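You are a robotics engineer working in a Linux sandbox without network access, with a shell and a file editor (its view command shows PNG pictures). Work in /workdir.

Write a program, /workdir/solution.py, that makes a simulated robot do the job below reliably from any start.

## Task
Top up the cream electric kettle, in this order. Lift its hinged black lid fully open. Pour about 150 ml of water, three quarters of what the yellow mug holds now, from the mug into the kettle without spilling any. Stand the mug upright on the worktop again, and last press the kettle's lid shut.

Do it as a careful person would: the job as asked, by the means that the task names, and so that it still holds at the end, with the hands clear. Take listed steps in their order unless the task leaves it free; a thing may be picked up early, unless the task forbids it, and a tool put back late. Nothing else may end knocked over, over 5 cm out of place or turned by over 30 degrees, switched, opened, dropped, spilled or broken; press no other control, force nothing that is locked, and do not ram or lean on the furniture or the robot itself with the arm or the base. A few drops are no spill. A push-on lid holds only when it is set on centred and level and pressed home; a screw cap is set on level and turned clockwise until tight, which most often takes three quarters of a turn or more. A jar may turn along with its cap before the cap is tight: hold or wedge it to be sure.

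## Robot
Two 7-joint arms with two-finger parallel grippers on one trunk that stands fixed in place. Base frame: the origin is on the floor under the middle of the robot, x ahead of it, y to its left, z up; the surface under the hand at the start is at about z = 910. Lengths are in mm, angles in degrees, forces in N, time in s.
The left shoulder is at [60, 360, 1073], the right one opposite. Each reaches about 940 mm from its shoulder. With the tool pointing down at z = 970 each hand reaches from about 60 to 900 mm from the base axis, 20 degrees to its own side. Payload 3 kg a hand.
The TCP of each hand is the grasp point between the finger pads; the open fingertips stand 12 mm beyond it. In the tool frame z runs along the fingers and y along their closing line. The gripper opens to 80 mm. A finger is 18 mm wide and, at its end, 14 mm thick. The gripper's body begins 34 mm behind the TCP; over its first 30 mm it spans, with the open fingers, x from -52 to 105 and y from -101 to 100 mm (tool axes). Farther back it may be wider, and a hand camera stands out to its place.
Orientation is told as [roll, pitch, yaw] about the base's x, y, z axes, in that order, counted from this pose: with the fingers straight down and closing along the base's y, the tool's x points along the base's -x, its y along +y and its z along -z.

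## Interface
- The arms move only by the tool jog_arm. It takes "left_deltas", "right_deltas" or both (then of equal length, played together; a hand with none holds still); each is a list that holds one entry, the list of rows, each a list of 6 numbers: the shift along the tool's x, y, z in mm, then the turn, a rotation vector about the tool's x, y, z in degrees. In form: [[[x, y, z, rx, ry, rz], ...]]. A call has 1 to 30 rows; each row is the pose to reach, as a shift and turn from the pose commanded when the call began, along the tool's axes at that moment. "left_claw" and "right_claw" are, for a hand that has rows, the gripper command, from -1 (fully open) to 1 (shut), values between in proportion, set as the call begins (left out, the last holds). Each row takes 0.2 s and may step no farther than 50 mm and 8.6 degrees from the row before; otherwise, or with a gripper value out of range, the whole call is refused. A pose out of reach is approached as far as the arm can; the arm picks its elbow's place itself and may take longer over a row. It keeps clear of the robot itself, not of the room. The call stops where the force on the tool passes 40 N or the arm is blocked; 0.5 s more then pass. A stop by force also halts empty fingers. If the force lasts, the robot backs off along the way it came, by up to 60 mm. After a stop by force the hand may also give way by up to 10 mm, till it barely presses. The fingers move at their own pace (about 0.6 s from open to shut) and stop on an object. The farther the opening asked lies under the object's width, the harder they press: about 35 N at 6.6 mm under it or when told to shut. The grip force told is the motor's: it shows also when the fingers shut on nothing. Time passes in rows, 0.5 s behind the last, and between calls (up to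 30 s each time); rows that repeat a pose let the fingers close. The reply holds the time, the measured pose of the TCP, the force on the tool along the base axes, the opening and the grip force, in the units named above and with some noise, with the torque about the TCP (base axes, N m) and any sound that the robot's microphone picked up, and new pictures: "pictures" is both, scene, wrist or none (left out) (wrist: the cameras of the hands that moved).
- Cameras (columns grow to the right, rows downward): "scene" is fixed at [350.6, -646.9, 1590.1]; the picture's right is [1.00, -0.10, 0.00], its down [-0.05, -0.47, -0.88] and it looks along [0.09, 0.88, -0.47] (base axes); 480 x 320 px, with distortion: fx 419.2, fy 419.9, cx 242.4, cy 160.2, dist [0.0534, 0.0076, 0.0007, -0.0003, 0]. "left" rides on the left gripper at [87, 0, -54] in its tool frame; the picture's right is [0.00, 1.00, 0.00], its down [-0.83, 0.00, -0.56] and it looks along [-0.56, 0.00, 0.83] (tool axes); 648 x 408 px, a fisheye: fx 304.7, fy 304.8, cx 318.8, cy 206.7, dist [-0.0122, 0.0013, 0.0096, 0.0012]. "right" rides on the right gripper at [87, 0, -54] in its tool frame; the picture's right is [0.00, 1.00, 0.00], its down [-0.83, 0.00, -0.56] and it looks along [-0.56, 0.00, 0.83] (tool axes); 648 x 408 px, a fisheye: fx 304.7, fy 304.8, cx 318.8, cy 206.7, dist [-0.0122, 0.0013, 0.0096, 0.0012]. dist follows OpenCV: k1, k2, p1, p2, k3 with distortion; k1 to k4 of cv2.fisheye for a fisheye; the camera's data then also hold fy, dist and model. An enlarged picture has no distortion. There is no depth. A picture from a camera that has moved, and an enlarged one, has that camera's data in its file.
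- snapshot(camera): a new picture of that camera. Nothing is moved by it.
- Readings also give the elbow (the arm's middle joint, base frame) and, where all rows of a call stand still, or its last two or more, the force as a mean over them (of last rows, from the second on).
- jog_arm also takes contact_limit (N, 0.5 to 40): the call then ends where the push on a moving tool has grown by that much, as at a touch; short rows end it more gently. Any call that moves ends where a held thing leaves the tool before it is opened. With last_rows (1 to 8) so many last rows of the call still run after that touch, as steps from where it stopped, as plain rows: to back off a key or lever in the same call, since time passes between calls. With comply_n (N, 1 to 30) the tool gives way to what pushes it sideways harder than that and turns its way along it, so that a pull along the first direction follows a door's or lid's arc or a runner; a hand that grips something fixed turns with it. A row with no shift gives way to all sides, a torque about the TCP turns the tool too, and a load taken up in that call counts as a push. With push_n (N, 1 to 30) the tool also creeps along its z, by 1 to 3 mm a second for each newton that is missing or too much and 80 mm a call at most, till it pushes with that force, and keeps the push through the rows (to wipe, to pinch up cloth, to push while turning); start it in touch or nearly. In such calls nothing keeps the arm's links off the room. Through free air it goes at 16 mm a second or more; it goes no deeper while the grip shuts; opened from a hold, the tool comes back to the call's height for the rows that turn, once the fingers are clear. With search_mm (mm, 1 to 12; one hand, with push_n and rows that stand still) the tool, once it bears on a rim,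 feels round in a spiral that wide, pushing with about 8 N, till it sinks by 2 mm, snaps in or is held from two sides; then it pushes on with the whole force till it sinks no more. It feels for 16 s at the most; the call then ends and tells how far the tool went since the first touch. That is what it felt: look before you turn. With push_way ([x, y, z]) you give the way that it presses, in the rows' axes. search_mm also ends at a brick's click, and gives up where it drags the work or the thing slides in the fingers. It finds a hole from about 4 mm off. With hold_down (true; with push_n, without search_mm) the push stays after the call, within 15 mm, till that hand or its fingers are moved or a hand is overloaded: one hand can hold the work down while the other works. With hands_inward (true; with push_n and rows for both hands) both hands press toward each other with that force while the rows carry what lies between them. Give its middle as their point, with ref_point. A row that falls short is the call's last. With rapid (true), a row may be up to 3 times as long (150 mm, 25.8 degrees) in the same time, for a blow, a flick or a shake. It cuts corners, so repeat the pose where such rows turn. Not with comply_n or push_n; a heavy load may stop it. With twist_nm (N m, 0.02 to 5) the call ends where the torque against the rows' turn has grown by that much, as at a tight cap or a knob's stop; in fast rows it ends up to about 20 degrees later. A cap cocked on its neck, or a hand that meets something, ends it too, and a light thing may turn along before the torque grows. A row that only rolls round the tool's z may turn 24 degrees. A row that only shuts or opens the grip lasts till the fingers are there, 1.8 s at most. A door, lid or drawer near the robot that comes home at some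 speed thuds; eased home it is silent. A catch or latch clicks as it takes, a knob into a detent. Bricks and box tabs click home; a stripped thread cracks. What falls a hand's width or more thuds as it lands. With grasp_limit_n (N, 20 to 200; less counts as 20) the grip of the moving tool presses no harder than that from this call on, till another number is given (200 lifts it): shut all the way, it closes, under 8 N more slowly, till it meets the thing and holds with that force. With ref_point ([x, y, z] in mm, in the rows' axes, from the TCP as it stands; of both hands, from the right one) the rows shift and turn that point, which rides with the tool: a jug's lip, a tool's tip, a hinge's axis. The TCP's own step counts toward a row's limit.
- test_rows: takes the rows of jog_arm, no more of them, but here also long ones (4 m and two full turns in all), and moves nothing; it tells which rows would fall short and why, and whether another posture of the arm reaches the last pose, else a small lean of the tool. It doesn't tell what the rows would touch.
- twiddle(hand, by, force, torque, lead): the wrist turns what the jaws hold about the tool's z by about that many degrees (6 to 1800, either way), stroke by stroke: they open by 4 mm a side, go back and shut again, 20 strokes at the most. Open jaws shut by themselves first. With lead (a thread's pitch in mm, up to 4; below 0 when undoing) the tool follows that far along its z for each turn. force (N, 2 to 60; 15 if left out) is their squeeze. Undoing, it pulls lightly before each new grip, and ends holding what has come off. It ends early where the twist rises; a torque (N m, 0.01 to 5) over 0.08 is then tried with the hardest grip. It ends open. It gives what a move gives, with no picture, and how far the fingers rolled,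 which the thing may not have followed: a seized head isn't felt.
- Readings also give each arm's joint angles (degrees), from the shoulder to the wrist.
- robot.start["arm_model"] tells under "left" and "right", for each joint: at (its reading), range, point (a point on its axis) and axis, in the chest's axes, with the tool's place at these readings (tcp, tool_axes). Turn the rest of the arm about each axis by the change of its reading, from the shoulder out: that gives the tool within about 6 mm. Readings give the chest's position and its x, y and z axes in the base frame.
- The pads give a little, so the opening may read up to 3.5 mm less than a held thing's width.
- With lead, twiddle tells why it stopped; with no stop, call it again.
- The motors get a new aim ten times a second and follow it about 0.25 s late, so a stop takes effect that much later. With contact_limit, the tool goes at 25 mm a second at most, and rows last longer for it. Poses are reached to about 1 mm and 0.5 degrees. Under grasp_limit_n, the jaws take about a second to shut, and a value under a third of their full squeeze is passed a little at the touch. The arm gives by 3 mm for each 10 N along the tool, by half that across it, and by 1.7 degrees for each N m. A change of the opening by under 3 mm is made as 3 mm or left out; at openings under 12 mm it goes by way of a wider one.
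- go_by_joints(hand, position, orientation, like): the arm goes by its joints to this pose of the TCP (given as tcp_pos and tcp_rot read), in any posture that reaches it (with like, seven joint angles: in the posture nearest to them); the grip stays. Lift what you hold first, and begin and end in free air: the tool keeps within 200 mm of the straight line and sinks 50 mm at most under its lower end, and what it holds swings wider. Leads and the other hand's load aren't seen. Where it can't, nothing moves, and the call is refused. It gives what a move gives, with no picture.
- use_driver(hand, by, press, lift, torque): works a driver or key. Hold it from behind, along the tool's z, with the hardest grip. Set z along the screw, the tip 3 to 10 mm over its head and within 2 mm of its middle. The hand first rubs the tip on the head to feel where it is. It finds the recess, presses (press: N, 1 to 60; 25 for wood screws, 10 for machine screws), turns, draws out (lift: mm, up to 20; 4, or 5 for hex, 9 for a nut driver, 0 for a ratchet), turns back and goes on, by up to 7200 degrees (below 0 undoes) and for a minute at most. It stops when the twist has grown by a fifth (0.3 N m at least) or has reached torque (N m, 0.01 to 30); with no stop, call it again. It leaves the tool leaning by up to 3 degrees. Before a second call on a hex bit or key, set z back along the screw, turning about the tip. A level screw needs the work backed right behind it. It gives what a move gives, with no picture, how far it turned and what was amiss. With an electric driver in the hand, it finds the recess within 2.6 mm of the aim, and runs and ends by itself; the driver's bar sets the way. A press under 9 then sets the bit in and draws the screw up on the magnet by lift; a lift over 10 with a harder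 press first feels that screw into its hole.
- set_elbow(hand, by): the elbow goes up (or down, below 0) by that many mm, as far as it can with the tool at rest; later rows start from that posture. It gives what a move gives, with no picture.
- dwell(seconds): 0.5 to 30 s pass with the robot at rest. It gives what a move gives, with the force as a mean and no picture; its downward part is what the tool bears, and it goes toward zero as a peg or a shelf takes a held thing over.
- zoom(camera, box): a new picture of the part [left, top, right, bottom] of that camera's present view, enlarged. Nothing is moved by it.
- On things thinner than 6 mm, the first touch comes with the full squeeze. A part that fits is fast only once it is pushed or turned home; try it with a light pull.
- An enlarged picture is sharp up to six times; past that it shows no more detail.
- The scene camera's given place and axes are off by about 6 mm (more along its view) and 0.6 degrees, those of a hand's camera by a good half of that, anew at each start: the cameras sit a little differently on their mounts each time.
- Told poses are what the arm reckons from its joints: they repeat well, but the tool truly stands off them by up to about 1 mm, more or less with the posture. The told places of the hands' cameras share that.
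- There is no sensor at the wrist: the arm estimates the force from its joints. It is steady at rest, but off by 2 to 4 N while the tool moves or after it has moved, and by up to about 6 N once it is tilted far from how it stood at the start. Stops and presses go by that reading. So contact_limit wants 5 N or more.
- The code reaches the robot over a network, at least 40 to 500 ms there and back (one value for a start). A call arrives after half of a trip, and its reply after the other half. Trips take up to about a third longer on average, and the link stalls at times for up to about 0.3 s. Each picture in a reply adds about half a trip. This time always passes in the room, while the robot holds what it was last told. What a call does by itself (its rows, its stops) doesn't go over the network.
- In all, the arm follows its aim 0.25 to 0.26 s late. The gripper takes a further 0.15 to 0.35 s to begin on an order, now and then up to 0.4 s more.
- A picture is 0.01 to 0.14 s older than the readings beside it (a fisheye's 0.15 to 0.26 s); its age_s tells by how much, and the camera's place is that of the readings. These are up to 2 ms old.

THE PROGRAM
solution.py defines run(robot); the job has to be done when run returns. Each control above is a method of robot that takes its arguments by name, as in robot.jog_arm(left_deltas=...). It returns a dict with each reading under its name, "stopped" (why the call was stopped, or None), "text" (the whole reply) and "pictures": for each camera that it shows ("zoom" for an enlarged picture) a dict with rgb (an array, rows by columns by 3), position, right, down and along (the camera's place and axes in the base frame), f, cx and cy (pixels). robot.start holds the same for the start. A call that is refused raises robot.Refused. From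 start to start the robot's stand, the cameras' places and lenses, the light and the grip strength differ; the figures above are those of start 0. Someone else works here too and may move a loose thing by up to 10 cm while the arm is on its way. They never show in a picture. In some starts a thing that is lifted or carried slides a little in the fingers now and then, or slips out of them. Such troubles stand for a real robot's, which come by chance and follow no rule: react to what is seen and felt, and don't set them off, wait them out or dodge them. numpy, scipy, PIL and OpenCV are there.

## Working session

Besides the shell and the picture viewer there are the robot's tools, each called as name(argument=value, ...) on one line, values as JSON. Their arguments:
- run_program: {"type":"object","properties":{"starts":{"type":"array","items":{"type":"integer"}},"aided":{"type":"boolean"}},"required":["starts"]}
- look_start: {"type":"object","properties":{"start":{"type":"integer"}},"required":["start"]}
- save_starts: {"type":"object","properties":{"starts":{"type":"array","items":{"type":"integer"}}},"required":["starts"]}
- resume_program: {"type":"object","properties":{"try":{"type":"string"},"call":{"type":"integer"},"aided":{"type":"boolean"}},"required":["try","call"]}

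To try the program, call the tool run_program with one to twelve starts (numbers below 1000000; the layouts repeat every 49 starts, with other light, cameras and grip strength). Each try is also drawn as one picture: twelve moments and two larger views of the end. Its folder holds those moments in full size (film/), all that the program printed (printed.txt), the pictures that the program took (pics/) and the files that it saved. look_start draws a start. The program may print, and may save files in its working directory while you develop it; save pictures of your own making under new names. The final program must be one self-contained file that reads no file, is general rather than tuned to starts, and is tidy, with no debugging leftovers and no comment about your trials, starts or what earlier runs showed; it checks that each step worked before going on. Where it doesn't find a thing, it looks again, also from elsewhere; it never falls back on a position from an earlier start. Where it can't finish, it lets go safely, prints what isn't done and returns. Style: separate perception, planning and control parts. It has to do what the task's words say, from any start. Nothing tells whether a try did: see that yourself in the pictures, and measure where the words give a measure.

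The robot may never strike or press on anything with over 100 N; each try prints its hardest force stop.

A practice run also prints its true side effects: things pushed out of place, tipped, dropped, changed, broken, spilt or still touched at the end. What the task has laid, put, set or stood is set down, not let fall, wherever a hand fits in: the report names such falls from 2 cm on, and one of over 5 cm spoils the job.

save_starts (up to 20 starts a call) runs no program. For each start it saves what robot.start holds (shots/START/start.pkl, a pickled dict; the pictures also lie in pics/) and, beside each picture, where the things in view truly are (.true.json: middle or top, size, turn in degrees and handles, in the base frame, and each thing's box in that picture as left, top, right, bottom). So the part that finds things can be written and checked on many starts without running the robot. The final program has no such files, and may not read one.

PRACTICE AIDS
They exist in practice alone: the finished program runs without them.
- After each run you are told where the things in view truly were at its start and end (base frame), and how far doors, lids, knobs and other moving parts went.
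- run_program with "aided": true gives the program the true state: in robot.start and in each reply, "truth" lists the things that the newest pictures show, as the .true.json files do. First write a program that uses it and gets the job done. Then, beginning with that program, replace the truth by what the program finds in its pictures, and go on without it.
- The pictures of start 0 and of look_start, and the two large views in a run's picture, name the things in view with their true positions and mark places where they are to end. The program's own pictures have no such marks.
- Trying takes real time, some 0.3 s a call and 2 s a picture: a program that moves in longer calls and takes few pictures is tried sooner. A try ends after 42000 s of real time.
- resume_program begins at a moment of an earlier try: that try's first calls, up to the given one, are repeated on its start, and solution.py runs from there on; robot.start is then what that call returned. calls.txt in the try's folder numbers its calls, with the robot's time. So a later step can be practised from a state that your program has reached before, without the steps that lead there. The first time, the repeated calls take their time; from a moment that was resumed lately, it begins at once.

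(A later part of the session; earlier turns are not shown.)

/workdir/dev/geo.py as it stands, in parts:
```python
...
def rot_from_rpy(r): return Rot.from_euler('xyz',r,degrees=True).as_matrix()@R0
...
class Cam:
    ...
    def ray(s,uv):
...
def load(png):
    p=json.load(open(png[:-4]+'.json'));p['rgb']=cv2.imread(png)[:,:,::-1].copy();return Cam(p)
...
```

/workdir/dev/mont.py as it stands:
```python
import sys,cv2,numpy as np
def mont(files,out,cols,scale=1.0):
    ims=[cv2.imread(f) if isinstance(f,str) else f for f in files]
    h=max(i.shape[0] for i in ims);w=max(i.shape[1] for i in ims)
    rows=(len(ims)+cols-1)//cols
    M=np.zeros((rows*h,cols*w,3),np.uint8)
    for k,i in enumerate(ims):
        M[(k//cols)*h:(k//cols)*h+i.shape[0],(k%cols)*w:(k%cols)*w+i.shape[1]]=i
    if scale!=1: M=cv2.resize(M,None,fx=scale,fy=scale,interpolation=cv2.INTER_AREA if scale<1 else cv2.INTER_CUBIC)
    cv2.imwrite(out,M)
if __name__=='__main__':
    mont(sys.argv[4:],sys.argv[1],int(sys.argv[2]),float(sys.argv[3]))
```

```bash
cd /workdir; for s in 1 3 5; do grep WALL runs/008_start$s/printed.txt; done; grep -v "^   TRUE kettle {" runs/008_start1/printed.txt | sed 's/ T=\[[^]]*\]//' | cut -c1-250 | head -75
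```

```text
WALL 1798454596.4840584
WALL 1798457181.6680317
WALL 1798454596.482049
WALL 1798454942.6808436
WALL 1798454597.2526884
WALL 1798454920.3151624
WALL 1798454596.4840584
t=1.6 left p=[280.2, 113.8, 1329.2] r=[0.0, 0.0, 0.0] F=[1.8, 0.6, 1.2] w=79.9 g=0.0 q=[26.1, -37.2, 13.1, 113.9, 8.1, 102.5, 38.4] stop=None
t=4.2 left p=[249.4, 399.8, 1330.0] r=[-0.2, 0.0, -0.1] F=[0.8, 1.1, -0.9] w=79.9 g=0.0 q=[24.4, -60.1, -12.7, 123.8, -11.9, 115.1, 12.9] stop=None
t=7.2 right p=[380.1, -218.0, 1299.9] r=[-0.1, 0.2, 90.1] F=[0.3, 1.0, 1.0] w=79.9 g=0.1 q=[26.8, -34.3, -1.8, 117.7, -1.3, 96.6, -64.9] stop=None
t=10.3 right p=[380.3, -218.0, 1299.6] r=[-0.2, 0.1, 179.2] F=[-0.5, 0.5, -0.1] w=79.9 g=0.2 q=[48.7, -36.3, -15.8, 117.5, -9.3, 97.5, -144.6] stop=None
t=13.4 right p=[637.0, -116.1, 1219.0] r=[-0.3, 50.0, -170.5] F=[-0.9, 0.9, -1.4] w=79.9 g=0.1 q=[41.9, -8.5, -19.5, 124.0, -39.3, 18.3, -136.0] stop=None
t=14.6 right p=[666.9, -110.8, 1192.6] r=[-0.3, 50.1, -170.5] F=[-1.3, 1.1, -0.7] w=44.0 g=0.0 q=[41.2, -1.8, -20.6, 120.9, -37.7, 14.0, -136.5] stop=None
t=18.1 right p=[719.8, -101.0, 1148.1] r=[-0.3, 50.1, -170.4] F=[-1.3, 1.3, -0.4] w=44.0 g=0.0 q=[38.3, 10.1, -20.0, 113.8, -31.8, 8.4, -139.9] stop=None
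t=20.1 right p=[719.8, -101.3, 1148.5] r=[-0.3, 50.0, -170.3] F=[-0.5, 1.0, 1.6] w=23.1 g=22.8 q=[38.2, 10.0, -19.8, 113.8, -31.6, 8.6, -140.3] stop=None
t=21.2 right p=[719.6, -101.1, 1148.6] r=[0.9, 49.6, -169.6] F=[-1.6, 0.8, -3.4] w=23.2 g=22.9 q=[38.4, 10.0, -19.8, 113.5, -32.0, 9.5, -140.3] stop=None
   TRUE kettle lid {'centre': [719.0, -85.0, 1125.0], 'now': 0.1}
t=22.5 right p=[719.7, -100.9, 1148.9] r=[2.5, 49.7, -168.3] F=[-1.9, -0.3, -5.0] w=23.1 g=22.7 q=[39.1, 10.0, -20.6, 113.2, -34.1, 10.1, -139.0] stop=None
   TRUE kettle lid {'centre': [719.0, -84.0, 1125.0], 'now': 0.1}
t=23.7 right p=[720.0, -99.6, 1149.4] r=[3.9, 49.3, -167.1] F=[-2.7, 1.6, -7.9] w=23.1 g=22.5 q=[39.2, 10.1, -20.5, 112.7, -34.3, 11.1, -139.5] stop=None
   TRUE kettle lid {'centre': [720.0, -84.0, 1125.0], 'now': 0.1}
t=25.0 right p=[720.4, -98.9, 1150.1] r=[5.7, 49.3, -165.7] F=[-1.4, 2.5, -11.3] w=23.0 g=23.4 q=[39.8, 10.2, -21.0, 112.4, -36.1, 11.8, -138.6] stop=None
   TRUE kettle lid {'centre': [720.0, -83.0, 1126.0], 'now': 0.1}
t=26.2 right p=[720.8, -98.5, 1151.8] r=[9.0, 48.6, -163.1] F=[-0.8, 2.0, -12.9] w=23.0 g=22.9 q=[40.4, 10.2, -21.3, 111.5, -37.8, 14.0, -138.6] stop=None
   TRUE kettle lid {'centre': [721.0, -83.0, 1127.0], 'now': 0.1}
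t=31.3 right p=[719.3, -12.0, 1202.7] r=[77.7, -0.5, -129.4] F=[-1.8, 2.4, -4.7] w=23.1 g=23.0 q=[60.1, 29.6, -24.9, 81.1, -70.2, 71.0, -165.6] stop=None
   TRUE kettle lid {'centre': [720.0, -40.0, 1183.0], 'now': 81.6}
t=33.8 right p=[719.6, -12.2, 1202.8] r=[77.5, -0.3, -129.6] F=[-1.1, 2.4, 1.8] w=44.1 g=0.1 q=[60.0, 29.6, -24.9, 81.0, -70.0, 71.0, -165.4] stop=None
t=35.4 right p=[666.4, 31.0, 1217.5] r=[77.7, -0.9, -129.4] F=[-0.1, 1.8, 1.7] w=44.1 g=0.0 q=[65.2, 27.5, -22.7, 81.6, -69.8, 78.2, -165.9] stop=None
   TRUE kettle lid {'centre': [720.0, -39.0, 1182.0], 'now': 81.9}
t=39.1 right p=[569.4, -28.4, 1232.0] r=[0.0, 50.2, 175.1] F=[-1.6, 0.8, -0.1] w=44.1 g=0.1 q=[60.4, -9.7, -20.2, 118.4, -55.8, 44.8, -103.4] stop=None
t=40.5 right p=[644.4, -108.8, 1196.5] r=[0.0, 44.9, -180.0] F=[-1.6, 1.9, 0.6] w=79.9 g=0.1 q=[55.6, -5.1, -30.4, 119.3, -42.6, 29.5, -124.7] stop=None
t=42.2 right p=[549.5, -28.2, 1231.6] r=[0.1, 54.8, -179.8] F=[-1.5, 1.2, -0.5] w=79.9 g=0.0 q=[61.4, -14.1, -20.6, 124.1, -64.9, 40.4, -99.3] stop=None
t=44.5 right p=[443.6, 80.5, 1081.9] r=[-0.2, 55.0, 179.8] F=[-0.8, 1.1, 0.2] w=79.9 g=0.1 q=[65.4, -2.2, -8.3, 129.3, -75.0, 45.7, -69.5] stop=None
   TRUE mug {'centre': [499.0, 64.0, 956.0], 'yaw': -60.0, 'tilt': 0, 'foot_top_z': [910.0, 1002.0]}
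t=46.3 right p=[403.9, 81.6, 1017.0] r=[-1.2, 80.0, 178.8] F=[-0.8, 1.1, 1.1] w=79.9 g=0.2 q=[70.6, 6.7, -2.0, 136.0, -101.0, 69.0, -36.9] stop=None
t=47.7 right p=[418.8, 81.4, 967.4] r=[83.6, 90.0, -96.2] F=[-1.6, 1.3, 0.8] w=79.9 g=0.1 q=[74.9, 18.4, -5.8, 133.8, -107.8, 78.9, -26.0] stop=None
   TRUE mug {'centre': [499.0, 64.0, 956.0], 'yaw': -60.0, 'tilt': 0, 'foot_top_z': [910.0, 1002.0]}
t=49.4 right p=[419.0, 80.2, 1087.1] r=[17.9, 89.9, -162.1] F=[-2.1, 3.0, 0.0] w=79.9 g=0.1 q=[73.5, 2.2, -5.2, 135.8, -106.3, 75.3, -40.0] stop=None
t=51.6 right p=[519.6, -47.6, 1226.7] r=[6.9, 90.0, -173.0] F=[-0.9, 1.7, 1.3] w=79.9 g=0.0 q=[63.4, -20.0, -17.3, 138.8, -118.9, 56.1, -53.7] stop=None
ELB [-71.9, -143.2, 1278.1] t=54.7 right p=[519.7, -47.7, 1226.5] r=[-35.7, 90.0, 144.3] F=[-1.3, 2.4, 0.6] w=79.9 g=0.1 q=[-41.9, -56.8, 62.6, 130.0, -114.5, 3.3, -17.4] stop=None  2.4, 0.6]
right_torque: [-0.48, 0.24, 0.0]
right_grip_width: 79.9
right_grip_force: 0.1
right_joint angles: [-41.9, -56.8, 62.6, 130.0, -114.5, 3.3, -17.4]
right_elbow: [-71.9, -143.2, 1278.1]
chest position: [-0.1, 0.1, 1073.3]
chest axes: [[1.0, 0.0, 0.0], [0.0, 1.0, -0.0001], [0.0, 0.0001, 1.0]]
t=57.5 right p=[656.3, -122.3, 1191.0] r=[-51.1, 90.0, 128.9] F=[-1.8, 1.6, 0.2] w=79.9 g=0.0 q=[-62.2, -26.4, 80.0, 120.9, -139.9, 23.6, -10.6] stop=None
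[71.7, -209.0, 1362.0]
t=61.0 right p=[699.7, -118.9, 1190.1] r=[29.6, 56.9, -120.0] F=[-0.9, 0.1, 0.8] w=79.9 g=0.0 q=[13.1, 12.7, -0.6, 92.5, -138.8, -18.1, -64.0] stop=None
[206.0, -327.0, 1362.9]
t=62.5 right p=[702.4, -113.7, 1193.3] r=[30.1, 45.8, -120.2] F=[-1.3, 1.0, 0.3] w=79.9 g=0.0 q=[37.4, 21.2, -24.9, 76.0, -159.8, -32.6, -40.3] stop=None
     ['right hand out of reach, approached as far as the arm can: row 4 (row 4: joint 5, 6 at its end (1 is at the shoulder); short by 1.0 mm and 4.0 degrees)']
[227.2, -275.9, 1340.0]
   TRUE kettle lid {'centre': [720.0, -39.0, 1182.0], 'now': 81.8}
t=66.2 right p=[696.9, -120.8, 1193.1] r=[-138.4, 88.5, 71.0] F=[0.1, 1.2, 0.0] w=79.9 g=0.0 q=[-58.8, 79.1, 98.5, 115.7, -163.6, 28.7, -92.8] stop=None
[289.2, -581.1, 1145.1]
t=67.9 right p=[695.8, -122.5, 1191.9] r=[-133.7, 85.6, 74.7] F=[-0.4, 2.0, 1.5] w=79.9 g=0.1 q=[-55.9, 98.7, 103.2, 118.4, -163.7, 34.9, -110.2] stop=None
     ['right hand out of reach, approached as far as the arm can: row 2 (row 2: joint 2, 5 at its end (1 is at the shoulder); short by 3.0 mm and 4.0 degrees)']
[303.0, -576.0, 1044.0]
t=69.7 right p=[539.9, -123.9, 1224.8] r=[-133.1, 85.6, 75.1] F=[-0.6, 0.9, 0.1] w=79.9 g=0.1 q=[-74.5, 84.0, 110.4, 145.8, -157.7, 45.3, -92.6] stop=None
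[218.1, -639.0, 1134.8]
ELB [164.8, -613.0, 1250.0] t=71.1 right p=[540.1, -123.5, 1225.7] r=[-133.6, 85.5, 74.8] F=[-1.2, 1.4, 0.7] w=79.9 g=0.1 q=[-83.3, 62.4, 115.2, 143.4, -160.7, 37.1, -68.5] stop=None
t=73.2 right p=[574.6, -82.9, 1234.2] r=[-5.5, 52.4, -161.1] F=[-1.5, 1.6, -0.3] w=44.0 g=0.2 q=[-82.6, 37.4, 119.1, 127.9, -74.1, 32.3, -123.2] stop=None
t=76.8 right p=[632.2, 15.8, 1227.4] r=[78.3, 3.4, -100.9] F=[-2.7, 1.3, 0.5] w=44.0 g=0.1 q=[-77.3, -10.1, 114.8, 109.3, -87.8, 43.5, -154.9] stop=None
   TRUE kettle lid {'centre': [720.0, -39.0, 1182.0], 'now': 81.8}
t=80.2 right p=[699.7, 2.9, 1213.1] r=[77.3, 4.2, -101.0] F=[-0.8, 2.1, 0.3] w=44.0 g=0.0 q=[-91.5, -23.5, 116.8, 100.7, -78.3, 29.1, -156.7] stop=None
t=82.3 right p=[700.5, 2.7, 1213.0] r=[77.3, 4.1, -101.0] F=[-0.9, 2.1, -0.2] w=0.0 g=18.0 q=[-91.7, -23.7, 116.8, 100.5, -78.1, 29.0, -156.7] stop=None
t=86.1 right p=[736.1, -60.4, 1179.7] r=[26.5, 47.0, -122.9] F=[-0.2, 0.4, 0.0] w=0.0 g=18.0 q=[-141.2, -13.2, 165.0, 108.1, 9.1, 6.8, -208.1] stop=None
     ['right hand out of reach, approached as far as the arm can: row 16 (row 16: joint 3, 7 at its end (1 is at the shoulder); short by 4.0 mm and 3.0 degrees)']
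   TRUE kettle lid {'centre': [720.0, -89.0, 1128.0], 'now': 2.9}
t=87.0 right p=[735.9, -59.3, 1178.6] r=[25.5, 46.9, -123.6] F=[-0.2, 0.8, -0.1] w=0.0 g=18.7 q=[-140.9, -13.3, 164.9, 107.8, 10.3, 7.5, -208.8] stop=None
     ['right hand out of reach, approached as far as the arm can: row 1 (row 1: joint 3, 7 at its end (1 is at the shoulder); short by 5.0 mm and 3.0 degrees)']
   TRUE kettle lid {'centre': [720.0, -89.0, 1128.0], 'now': 2.9}
t=88.4 right p=[734.7, -59.4, 1177.3] r=[23.3, 47.5, -126.2] F=[-0.4, 1.1, 0.4] w=0.0 g=17.9 q=[-140.7, -13.2, 164.7, 108.0, 11.0, 7.7, -207.6] stop=None
   TRUE kettle lid {'centre': [720.0, -89.0, 1128.0], 'now': 2.9}
t=89.2 right p=[734.8, -59.4, 1177.4] r=[23.3, 47.5, -126.2] F=[-0.4, 1.1, 0.3] w=0.0 g=17.9 q=[-140.7, -13.2, 164.7, 108.0, 11.0, 7.7, -207.6] stop=None
     ['right hand out of reach, approached as far as the arm can: row 1 (row 1: joint 3, 7 at its end (1 is at the shoulder); short by 4.0 mm and 3.0 degrees)']
   TRUE kettle lid {'centre': [720.0, -89.0, 1128.0], 'now': 2.9}
t=91.2 right p=[735.2, -60.6, 1176.1] r=[22.1, 48.1, -127.6] F=[-0.7, 1.0, 0.6] w=0.0 g=18.4 q=[-140.6, -13.3, 164.7, 108.1, 12.7, 7.5, -208.1] stop=None
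```

```bash
cd /workdir; for s in 3 5; do echo; echo == $s; grep -v "^   TRUE kettle {" runs/008_start$s/printed.txt | sed 's/ T=\[[^]]*\]//; s/ right//; s/ stop=None//' | cut -c1-200 | sed -n '9,58p' | grep -v "TRUE mug"; done
```

```text
== 3
t=22.4 p=[669.5, -150.1, 1149.5] r=[-0.2, 50.1, -170.4] F=[-2.2, -1.2, 3.6] w=22.9 g=41.8 q=[42.2, -0.7, -27.0, 126.0, -42.5, 6.3, -134.3]
t=23.9 p=[669.7, -150.2, 1149.6] r=[0.6, 50.0, -169.5] F=[-2.7, -3.0, 0.9] w=22.9 g=41.8 q=[42.2, -0.7, -27.0, 125.9, -42.3, 6.5, -135.1]
   TRUE kettle lid {'centre': [669.0, -135.0, 1125.0], 'now': 0.0}
t=25.4 p=[669.7, -150.1, 1149.9] r=[2.1, 49.7, -168.4] F=[-1.0, -4.3, -2.6] w=22.8 g=41.9 q=[42.2, -0.8, -26.8, 125.6, -43.4, 7.7, -134.6]
   TRUE kettle lid {'centre': [670.0, -135.0, 1125.0], 'now': 0.1}
t=27.0 p=[669.9, -149.9, 1150.2] r=[3.4, 49.5, -167.3] F=[-0.7, -4.1, -6.5] w=22.8 g=41.6 q=[42.2, -0.8, -26.7, 125.3, -44.4, 8.4, -134.3]
   TRUE kettle lid {'centre': [670.0, -135.0, 1125.0], 'now': 0.1}
t=28.5 p=[670.5, -149.2, 1150.8] r=[4.8, 49.4, -166.1] F=[-2.0, -3.7, -7.6] w=22.8 g=41.5 q=[42.2, -0.7, -26.6, 124.9, -45.2, 9.0, -134.2]
   TRUE kettle lid {'centre': [670.0, -134.0, 1125.0], 'now': 0.1}
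t=30.1 p=[669.7, -148.7, 1155.5] r=[9.7, 48.7, -162.4] F=[2.1, -3.1, -4.9] w=22.7 g=41.8 q=[42.5, -1.2, -26.1, 123.9, -48.1, 12.3, -133.7]
   TRUE kettle lid {'centre': [670.0, -135.0, 1129.0], 'now': 3.9}
t=35.5 p=[668.8, -62.4, 1202.7] r=[78.2, -1.0, -129.2] F=[-1.9, -3.3, 1.3] w=22.7 g=41.5 q=[58.2, 14.9, -19.1, 100.0, -78.9, 73.4, -159.2]
   TRUE kettle lid {'centre': [669.0, -86.0, 1182.0], 'now': 80.9}
t=37.5 p=[669.9, -62.8, 1202.0] r=[77.7, -1.1, -129.2] F=[-1.0, -2.7, -0.4] w=43.7 g=0.1 q=[58.0, 15.0, -19.1, 99.8, -78.5, 73.1, -159.6]
t=39.3 p=[616.9, -18.8, 1216.2] r=[77.7, -1.1, -129.2] F=[1.3, -2.4, -0.6] w=43.7 g=0.0 q=[62.4, 13.0, -15.6, 100.1, -76.6, 81.0, -159.8]
   TRUE kettle lid {'centre': [669.0, -85.0, 1182.0], 'now': 81.7}
t=43.3 p=[519.3, -77.3, 1231.6] r=[0.1, 50.2, 174.9] F=[1.8, -1.5, -0.2] w=43.7 g=0.0 q=[59.5, -22.6, -18.4, 130.1, -59.8, 47.8, -101.5]
t=44.9 p=[594.2, -158.3, 1197.0] r=[0.2, 45.0, -179.8] F=[0.4, -0.8, 0.2] w=79.7 g=0.1 q=[57.5, -18.9, -33.1, 130.5, -53.3, 32.4, -120.2]
t=46.9 p=[499.5, -78.8, 1231.8] r=[0.3, 54.7, -179.9] F=[0.1, -4.1, 0.4] w=79.7 g=0.0 q=[57.5, -27.0, -16.4, 135.6, -66.6, 43.1, -99.4]
t=49.3 p=[394.2, 30.4, 1082.2] r=[0.1, 54.7, 179.9] F=[0.1, -3.0, 2.4] w=79.7 g=0.1 q=[60.6, -13.5, -1.2, 141.5, -74.3, 47.3, -68.3]
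t=51.8 p=[353.2, 30.7, 1017.2] r=[-1.3, 80.1, 178.8] F=[0.7, -4.4, 0.7] w=79.7 g=0.0 q=[63.4, -2.6, 9.9, 147.8, -98.0, 71.9, -34.7]
t=53.4 p=[368.2, 30.9, 967.4] r=[-38.2, 89.9, 141.7] F=[-1.2, -3.3, 1.2] w=79.7 g=0.0 q=[63.9, 11.2, 10.2, 145.3, -105.3, 85.3, -23.2]
t=55.7 p=[369.3, 30.7, 1086.8] r=[13.2, 89.8, -166.8] F=[-0.6, -4.9, -0.1] w=79.7 g=0.1 q=[62.2, -7.6, 10.6, 147.4, -102.4, 77.8, -38.6]
t=58.2 p=[469.9, -98.4, 1226.9] r=[21.5, 90.0, -158.6] F=[-1.0, -2.2, 0.5] w=79.7 g=0.2 q=[54.8, -33.1, -9.6, 150.5, -117.3, 54.8, -55.6]
ELB [218.1, -572.9, 1263.1] t=60.5 p=[469.7, -97.3, 1226.7] r=[0.0, 89.9, 179.8] F=[0.2, -4.2, 0.5] w=79.7 g=0.0 q=[112.1, -62.5, -52.9, 155.2, -135.5, 92.2, -78.7] ht_torque: [0.01, 0.3, 0.33]
right_grip_width: 79.7
right_grip_force: 0.0
right_joint angles: [112.1, -62.5, -52.9, 155.2, -135.5, 92.2, -78.7]
right_elbow: [218.1, -572.9, 1263.1]
chest position: [0.2, 0.2, 1073.1]
chest axes: [[1.0, 0.0001, -0.0001], [-0.0001, 1.0, -0.0001], [0.0001, 0.0001, 1.0]]
t=63.5 p=[606.0, -172.9, 1190.2] r=[-23.1, 90.0, 156.8] F=[-2.8, -2.7, 1.2] w=79.7 g=0.1 q=[105.7, -64.3, -70.9, 144.1, -153.2, 71.9, -79.2]
[209.1, -602.1, 1233.7]
t=66.5 p=[649.7, -167.6, 1189.6] r=[29.7, 56.9, -119.9] F=[-0.4, -4.0, 0.2] w=79.7 g=0.2 q=[104.4, -53.9, -77.4, 125.2, -103.0, 28.3, -140.1]
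[199.1, -577.0, 1274.0]
t=69.6 p=[653.5, -162.9, 1184.2] r=[30.1, 14.0, -120.1] F=[0.3, -3.2, 0.2] w=79.7 g=0.0 q=[116.2, -39.3, -76.3, 111.5, -68.5, 65.9, -177.3]
[212.9, -490.9, 1330.1]
   TRUE kettle lid {'centre': [669.0, -85.0, 1182.0], 'now': 81.7}
t=71.9 p=[648.2, -169.8, 1189.2] r=[30.4, 60.2, -120.4] F=[-0.5, -3.3, 0.1] w=79.7 g=0.1 q=[103.5, -52.3, -78.2, 125.4, -109.2, 25.0, -131.9]
[194.0, -574.0, 1280.0]
t=74.7 p=[605.9, -173.0, 1190.7] r=[127.1, 90.0, -53.0] F=[0.9, -2.9, 1.7] w=79.7 g=0.1 q=[104.3, -60.7, -70.2, 143.8, -152.0, 70.2, -76.5]
[200.1, -594.1, 1252.0]
t=76.8 p=[469.7, -98.3, 1227.1] r=[145.7, 90.0, -34.1] F=[1.2, -3.7, -0.6] w=79.7 g=0.1 q=[109.3, -59.4, -51.2, 154.9, -133.8, 89.4, -76.6]
[202.0, -570.8, 1277.8]
ELB [5.0, -447.0, 1383.0] t=79.0 p=[469.4, -97.8, 1226.8] r=[142.5, 90.0, -37.3] F=[-0.1, -4.0, 1.1] w=79.7 g=0.1 q=[52.1, -32.8, -7.2, 150.4, -117.3, 53.6, -54.7]
t=81.3 p=[519.2, -77.4, 1231.4] r=[0.2, 50.0, 175.3] F=[-1.8, -2.5, 1.3] w=43.7 g=0.1 q=[58.6, -22.4, -17.7, 130.1, -59.3, 47.4, -102.2]
t=85.1 p=[616.9, -19.1, 1216.9] r=[77.9, -1.1, -129.1] F=[0.1, -2.6, -0.9] w=43.7 g=0.1 q=[59.5, 12.8, -12.3, 100.1, -77.4, 81.5, -159.7]
   TRUE kettle lid {'centre': [669.0, -85.0, 1182.0], 'now': 81.7}

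== 5
t=19.8 p=[619.3, -51.2, 1149.4] r=[-0.4, 50.3, -170.3] F=[-0.4, -1.5, 4.1] w=22.8 g=35.7 q=[28.8, -1.7, -2.3, 124.2, -56.8, 15.0, -113.3]
t=21.0 p=[619.5, -51.3, 1149.5] r=[0.2, 49.9, -169.7] F=[-1.2, -2.3, 0.3] w=22.8 g=35.7 q=[28.9, -1.7, -2.2, 124.1, -55.7, 15.4, -114.6]
   TRUE kettle lid {'centre': [620.0, -35.0, 1125.0], 'now': 0.1}
t=22.3 p=[619.6, -50.9, 1149.9] r=[2.2, 49.6, -168.2] F=[-1.2, -2.1, -2.9] w=22.8 g=36.3 q=[29.1, -1.7, -2.0, 123.7, -55.5, 16.9, -115.5]
   TRUE kettle lid {'centre': [620.0, -34.0, 1125.0], 'now': 0.1}
t=23.7 p=[620.0, -50.2, 1150.3] r=[3.7, 49.5, -167.0] F=[0.1, -0.7, -6.6] w=22.8 g=36.3 q=[29.3, -1.6, -1.8, 123.5, -55.9, 17.8, -115.8]
   TRUE kettle lid {'centre': [620.0, -34.0, 1125.0], 'now': 0.1}
t=24.9 p=[620.8, -49.1, 1150.9] r=[5.3, 49.0, -165.7] F=[0.6, -0.4, -9.0] w=22.8 g=36.4 q=[29.4, -1.5, -1.6, 123.0, -55.1, 18.9, -117.3]
   TRUE kettle lid {'centre': [621.0, -33.0, 1125.0], 'now': 0.2}
t=26.2 p=[619.8, -49.3, 1156.0] r=[9.5, 48.3, -162.7] F=[-1.9, -1.1, -4.0] w=22.8 g=35.9 q=[29.9, -1.8, -1.1, 122.2, -54.9, 22.2, -119.2]
   TRUE kettle lid {'centre': [620.0, -35.0, 1129.0], 'now': 4.3}
t=31.3 p=[619.0, 37.8, 1202.6] r=[78.0, -1.0, -129.4] F=[-0.5, -0.5, 0.4] w=22.8 g=36.1 q=[46.4, 21.8, 7.3, 89.3, -80.3, 89.3, -159.8]
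   TRUE kettle lid {'centre': [619.0, 15.0, 1182.0], 'now': 81.4}
t=33.1 p=[620.2, 37.4, 1201.6] r=[78.0, -1.0, -129.4] F=[2.6, 1.0, 0.2] w=43.9 g=0.1 q=[46.3, 21.8, 7.2, 89.3, -80.4, 89.1, -159.8]
t=34.8 p=[566.7, 81.1, 1216.9] r=[78.0, -1.0, -129.4] F=[2.7, 1.8, -1.2] w=43.9 g=0.0 q=[51.3, 22.6, 9.7, 86.1, -78.9, 96.5, -160.6]
   TRUE kettle lid {'centre': [619.0, 16.0, 1182.0], 'now': 81.8}
t=38.5 p=[470.1, 21.9, 1231.9] r=[0.2, 50.1, 175.0] F=[0.1, -0.9, -0.5] w=43.9 g=0.0 q=[42.8, -14.9, 8.6, 123.1, -50.9, 52.1, -97.6]
t=39.9 p=[544.6, -58.8, 1197.1] r=[-0.4, 44.8, 179.7] F=[-0.4, 0.2, 0.0] w=79.6 g=0.0 q=[38.9, -14.8, -3.4, 128.9, -45.7, 35.7, -113.8]
t=41.5 p=[449.3, 21.9, 1232.4] r=[0.1, 55.2, 179.8] F=[0.4, 0.4, -0.5] w=79.6 g=0.1 q=[43.6, -19.1, 8.8, 128.8, -57.5, 47.3, -94.5]
t=43.8 p=[343.6, 130.8, 1081.8] r=[-0.1, 55.1, 179.6] F=[1.5, -0.1, -0.3] w=79.6 g=0.0 q=[48.3, -1.6, 23.5, 127.8, -67.7, 56.8, -65.9]
t=45.6 p=[303.1, 130.7, 1017.3] r=[-2.0, 80.0, 178.2] F=[1.6, -0.3, -0.1] w=79.6 g=0.1 q=[55.8, 11.0, 28.4, 132.0, -92.0, 82.3, -38.7]
t=47.1 p=[319.8, 130.9, 967.1] r=[36.9, 90.0, -143.2] F=[1.8, -0.6, -0.4] w=79.6 g=0.0 q=[59.1, 23.1, 25.4, 129.8, -101.1, 94.7, -30.3]
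t=48.8 p=[319.3, 130.4, 1087.3] r=[28.3, 89.7, -151.7] F=[1.8, 0.3, -0.7] w=79.6 g=0.1 q=[56.6, 6.3, 27.2, 131.7, -96.4, 87.6, -42.9]
t=51.0 p=[420.1, 1.7, 1227.1] r=[51.3, 89.8, -128.7] F=[1.1, 1.0, 1.3] w=79.6 g=0.0 q=[48.6, -23.5, 11.5, 142.8, -102.7, 61.2, -56.1]
ELB [-150.1, -221.0, 1280.9] t=53.3 p=[419.7, 2.2, 1226.6] r=[54.0, 89.8, -126.0] F=[0.6, 0.9, 0.8] w=79.6 g=0.1 q=[-17.4, -57.3, 57.7, 142.8, -76.6, 16.4, -56.4] orque: [-0.09, -0.31, -0.33]
right_grip_width: 79.6
right_grip_force: 0.1
right_joint angles: [-17.4, -57.3, 57.7, 142.8, -76.6, 16.4, -56.4]
right_elbow: [-150.1, -221.0, 1280.9]
chest position: [-0.1, 0.1, 1073.0]
chest axes: [[1.0, -0.0001, 0.0001], [0.0001, 1.0, -0.0002], [-0.0001, 0.0002, 1.0]]
t=56.1 p=[556.7, -72.9, 1191.2] r=[59.3, 89.8, -120.6] F=[0.5, -0.1, 0.7] w=79.6 g=0.3 q=[-40.9, -41.3, 66.5, 131.7, -124.3, 18.2, -15.7]
[-29.1, -183.0, 1332.1]
t=59.2 p=[599.8, -69.4, 1190.1] r=[30.0, 56.9, -120.0] F=[0.1, -0.2, -0.3] w=79.6 g=0.0 q=[-52.0, -6.1, 70.9, 110.3, -137.6, -12.6, -57.8]
[116.9, -307.0, 1390.1]
t=64.7 p=[603.2, -63.1, 1185.2] r=[29.9, 14.3, -119.8] F=[0.3, -0.5, -1.3] w=79.6 g=0.0 q=[53.1, -3.4, -20.1, 114.2, -30.1, 46.5, -187.0]
[118.1, -330.0, 1393.1]
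   TRUE kettle lid {'centre': [619.0, 16.0, 1182.0], 'now': 81.8}
t=68.3 p=[598.2, -69.8, 1189.6] r=[30.0, 60.1, -121.0] F=[0.0, -1.2, -1.5] w=79.6 g=0.0 q=[99.7, -23.3, -72.1, 124.6, -108.7, 13.2, -105.6]
[154.2, -447.0, 1373.0]
t=70.9 p=[555.7, -73.2, 1190.7] r=[-130.0, 89.9, 50.0] F=[1.9, 0.5, 0.7] w=79.6 g=0.2 q=[100.9, -28.8, -56.2, 140.8, -132.3, 67.3, -56.3]
[149.1, -457.1, 1372.1]
t=72.8 p=[419.9, 1.9, 1227.2] r=[-117.7, 90.0, 62.3] F=[2.2, -0.2, 0.1] w=79.6 g=0.1 q=[107.1, -30.7, -37.9, 144.3, -114.0, 84.0, -62.1]
[138.9, -445.9, 1377.9]
ELB [78.8, -422.0, 1393.0] t=74.2 p=[419.7, 2.0, 1227.2] r=[-141.7, 90.0, 38.4] F=[1.7, 0.5, -0.1] w=79.6 g=0.0 q=[83.2, -24.5, -18.3, 143.5, -108.6, 73.4, -58.6]
t=76.2 p=[469.8, 21.7, 1231.9] r=[0.1, 50.0, 175.3] F=[-0.1, 0.0, -0.1] w=43.9 g=0.0 q=[86.9, -17.1, -29.9, 122.0, -62.0, 60.6, -92.2]
t=79.9 p=[567.4, 80.9, 1217.0] r=[78.0, -1.1, -129.4] F=[1.5, 0.6, -1.6] w=43.9 g=0.0 q=[84.5, 25.4, -33.2, 86.9, -64.5, 85.4, -163.6]
   TRUE kettle lid {'centre': [619.0, 16.0, 1182.0], 'now': 81.8}
```

```bash
cd /workdir; sed -n 9,28p runs/008_start1/printed.txt | cut -c1-170; ls runs/008_start1/film runs/008_start1/pics | tr '\n' ' '; python3 dev/mont.py dev/m1.png 3 0.75 $(ls runs/008_start1/pics/*_zoom.png) runs/008_start5/pics/*_zoom.png
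```

```text
t=20.1 right p=[719.8, -101.3, 1148.5] r=[-0.3, 50.0, -170.3] F=[-0.5, 1.0, 1.6] T=[-0.14, -0.01, 0.23] w=23.1 g=22.8 q=[38.2, 10.0, -19.8, 113.8, -31.6, 8.6, -140.3] sto
t=21.2 right p=[719.6, -101.1, 1148.6] r=[0.9, 49.6, -169.6] F=[-1.6, 0.8, -3.4] T=[-0.09, -0.08, 0.01] w=23.2 g=22.9 q=[38.4, 10.0, -19.8, 113.5, -32.0, 9.5, -140.3] sto
   TRUE kettle lid {'centre': [719.0, -85.0, 1125.0], 'now': 0.1}
   TRUE kettle {'centre': [720.0, -57.0, 1024.0], 'yaw': 90.0, 'tilt': 0, 'foot_top_z': [926.0, 1122.0]}
t=22.5 right p=[719.7, -100.9, 1148.9] r=[2.5, 49.7, -168.3] F=[-1.9, -0.3, -5.0] T=[-0.1, -0.06, 0.05] w=23.1 g=22.7 q=[39.1, 10.0, -20.6, 113.2, -34.1, 10.1, -139.0] st
   TRUE kettle lid {'centre': [719.0, -84.0, 1125.0], 'now': 0.1}
   TRUE kettle {'centre': [720.0, -57.0, 1024.0], 'yaw': 90.0, 'tilt': 0, 'foot_top_z': [926.0, 1122.0]}
t=23.7 right p=[720.0, -99.6, 1149.4] r=[3.9, 49.3, -167.1] F=[-2.7, 1.6, -7.9] T=[-0.16, -0.05, 0.1] w=23.1 g=22.5 q=[39.2, 10.1, -20.5, 112.7, -34.3, 11.1, -139.5] stop
   TRUE kettle lid {'centre': [720.0, -84.0, 1125.0], 'now': 0.1}
   TRUE kettle {'centre': [720.0, -56.0, 1024.0], 'yaw': 90.0, 'tilt': 0, 'foot_top_z': [926.0, 1123.0]}
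t=25.0 right p=[720.4, -98.9, 1150.1] r=[5.7, 49.3, -165.7] F=[-1.4, 2.5, -11.3] T=[-0.2, -0.13, 0.01] w=23.0 g=23.4 q=[39.8, 10.2, -21.0, 112.4, -36.1, 11.8, -138.6] sto
   TRUE kettle lid {'centre': [720.0, -83.0, 1126.0], 'now': 0.1}
   TRUE kettle {'centre': [720.0, -56.0, 1024.0], 'yaw': 90.0, 'tilt': 1, 'foot_top_z': [925.0, 1123.0]}
t=26.2 right p=[720.8, -98.5, 1151.8] r=[9.0, 48.6, -163.1] F=[-0.8, 2.0, -12.9] T=[-0.29, 0.04, -0.02] w=23.0 g=22.9 q=[40.4, 10.2, -21.3, 111.5, -37.8, 14.0, -138.6] st
   TRUE kettle lid {'centre': [721.0, -83.0, 1127.0], 'now': 0.1}
   TRUE kettle {'centre': [720.0, -58.0, 1025.0], 'yaw': 90.0, 'tilt': 2, 'foot_top_z': [924.0, 1127.0]}
t=31.3 right p=[719.3, -12.0, 1202.7] r=[77.7, -0.5, -129.4] F=[-1.8, 2.4, -4.7] T=[-0.12, 0.04, -0.07] w=23.1 g=23.0 q=[60.1, 29.6, -24.9, 81.1, -70.2, 71.0, -165.6] sto
   TRUE kettle lid {'centre': [720.0, -40.0, 1183.0], 'now': 81.6}
   TRUE kettle {'centre': [720.0, -61.0, 1024.0], 'yaw': 91.0, 'tilt': 0, 'foot_top_z': [926.0, 1122.0]}
t=33.8 right p=[719.6, -12.2, 1202.8] r=[77.5, -0.3, -129.6] F=[-1.1, 2.4, 1.8] T=[-0.28, 0.2, -0.06] w=44.1 g=0.1 q=[60.0, 29.6, -24.9, 81.0, -70.0, 71.0, -165.4] stop=N
runs/008_start1/film: 00_0s.png 01_13s.png 02_20s.png 03_31s.png 04_39s.png 05_52s.png 06_58s.png 07_68s.png 08_73s.png 09_86s.png 10_91s.png 11_98s.png  runs/008_start1/pics: 000_left.json 000_left.png 000_right.json 000_right.png 000_scene.json 000_scene.png 005_right.json 005_right.png 006_zoom.json 006_zoom.png 007_zoom.json 007_zoom.png 008_right.json 008_right.png 010_zoom.json 010_zoom.png 011_right.json 011_right.png 015_right.json 015_right.png 016_right.json 016_right.png 017_right.json 017_right.png 018_right.json 018_right.png 019_right.json 019_right.png 021_right.json 021_right.png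 024_right.json 024_right.png 027_right.json 027_right.png 029_right.json 029_right.png 031_zoom.json 031_zoom.png 033_right.json 033_right.png 034_zoom.json 034_zoom.png 042_right.json 042_right.png 042_scene.json 042_scene.png 050_right.json 050_right.png 054_right.json 054_right.png 056_right.json 056_right.png 057_right.json 057_right.png 058_right.json 058_right.png 059_right.json 059_right.png 061_right.json 061_right.png 062_right.json 062_right.png 064_right.json 064_right.png 
```

View /workdir/dev/m1.png

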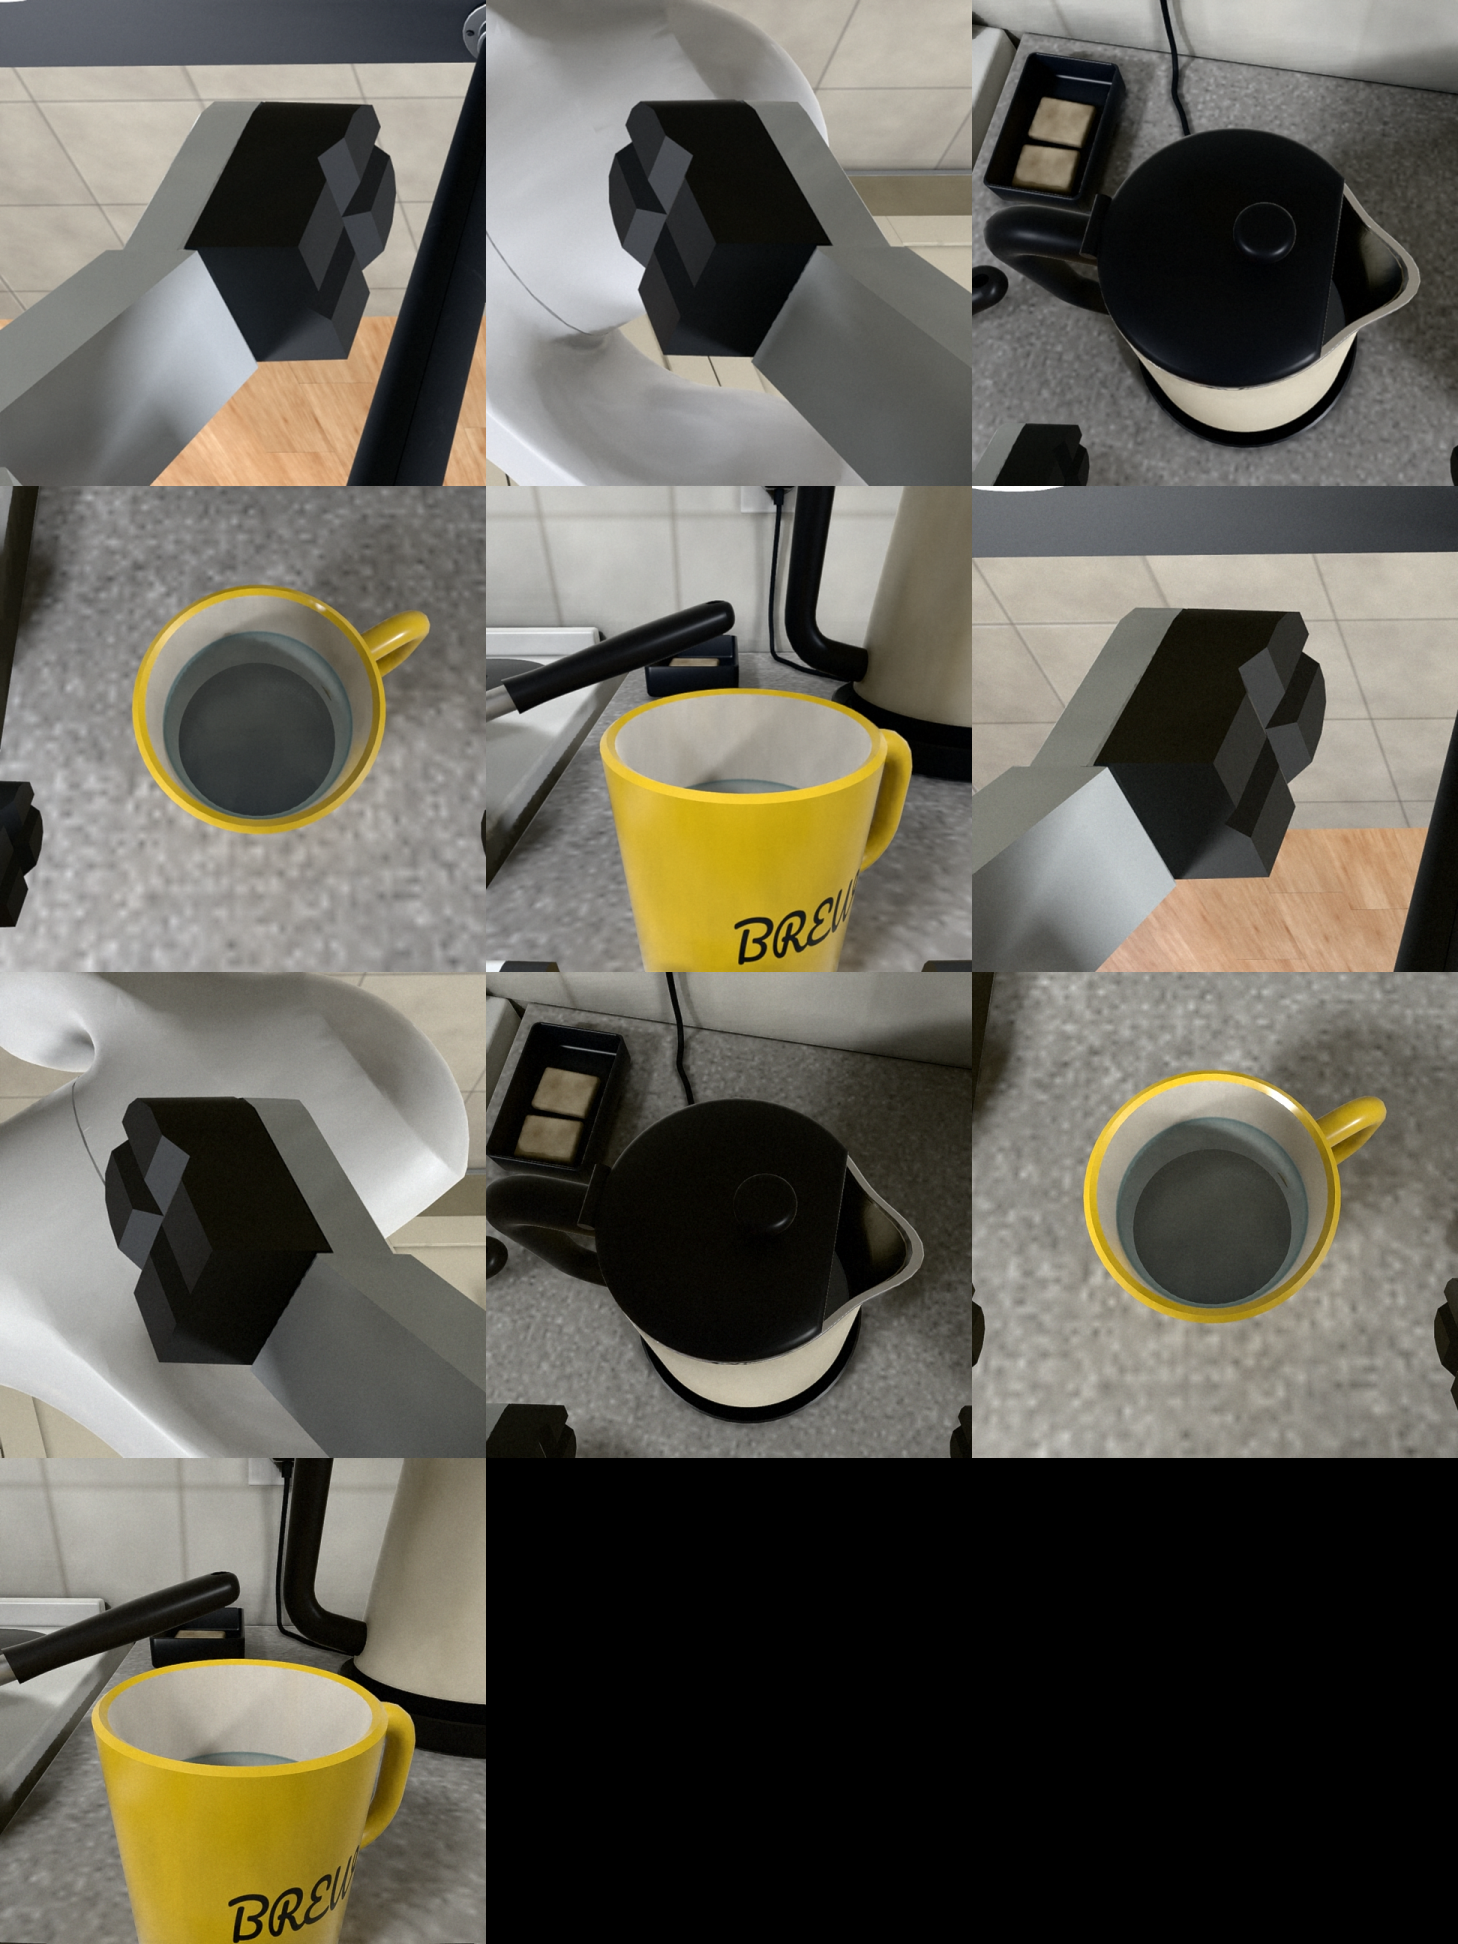

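```bash
cd /workdir; cat > dev/m_pad.py <<'E'
import sys;sys.path.insert(0,'/workdir/dev')
from geo import *
import pickle,glob
print(json.load(open('runs/008_start1/pics/006_zoom.json')))
print(json.load(open('runs/008_start1/pics/005_right.json')))
CAMP=np.array([87,0,-54.])
for s,p,r,pts in [(1,[380.3,-218,1299.6],[-.2,.1,179.2],{'006':[(259,103),(184,248),(198,250),(256,360),(373,105),(347,359)],'007':[(745-486,101),(831-486,244),(817-486,246),(757-486,356),(637-486,101),(666-486,355)]})]:
    R=rot_from_rpy(r)
    for k,L in pts.items():
        c=load(f'runs/008_start{s}/pics/{k}_zoom.png');o=R.T@(c.o-p);print('cam in tool',o)
        for (u,v),x in zip(L,[8.75,8.75,8.75,-8.75,8.75,-8.75]):
            d=R.T@c.ray(np.array([u,v])/.75);print(k,(o+d*(x-o[0])/d[0]).round(2))
E
python3 dev/m_pad.py
```

```text
{'position': [466.4, -220.0, 1352.9], 'right': [-0.0151, -0.9999, -0.0026], 'down': [-0.8275, 0.0111, 0.5613], 'along': [-0.5612, 0.0106, -0.8276], 'f': 1355.5, 'cx': 1010.6, 'cy': -232.1, 'age_s': 0.208}
{'position': [466.4, -220.1, 1352.9], 'right': [-0.0147, -0.9999, -0.0025], 'down': [-0.8276, 0.0108, 0.5613], 'along': [-0.5612, 0.0103, -0.8276], 'f': 304.7, 'cx': 318.8, 'cy': 206.7, 'fy': 304.8, 'dist': [-0.0122, 0.0013, 0.0096, 0.0012], 'model': 'fisheye', 'age_s': 0.225}
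cam in tool [ 86.21242651   0.61212969 -53.15207251]
006 [  8.75 -47.7   13.12]
006 [  8.75 -47.74  -2.37]
006 [  8.75 -46.48  -2.56]
006 [ -8.75 -46.51  -2.5 ]
006 [  8.75 -36.58  12.85]
006 [ -8.75 -38.    -2.42]
cam in tool [ 86.21382273   0.71211934 -53.1524191 ]
007 [ 8.75 53.09 13.11]
007 [ 8.75 53.57 -2.35]
007 [ 8.75 52.29 -2.53]
007 [-8.75 52.52 -2.56]
007 [ 8.75 42.55 13.14]
007 [-8.75 43.95 -2.45]
```

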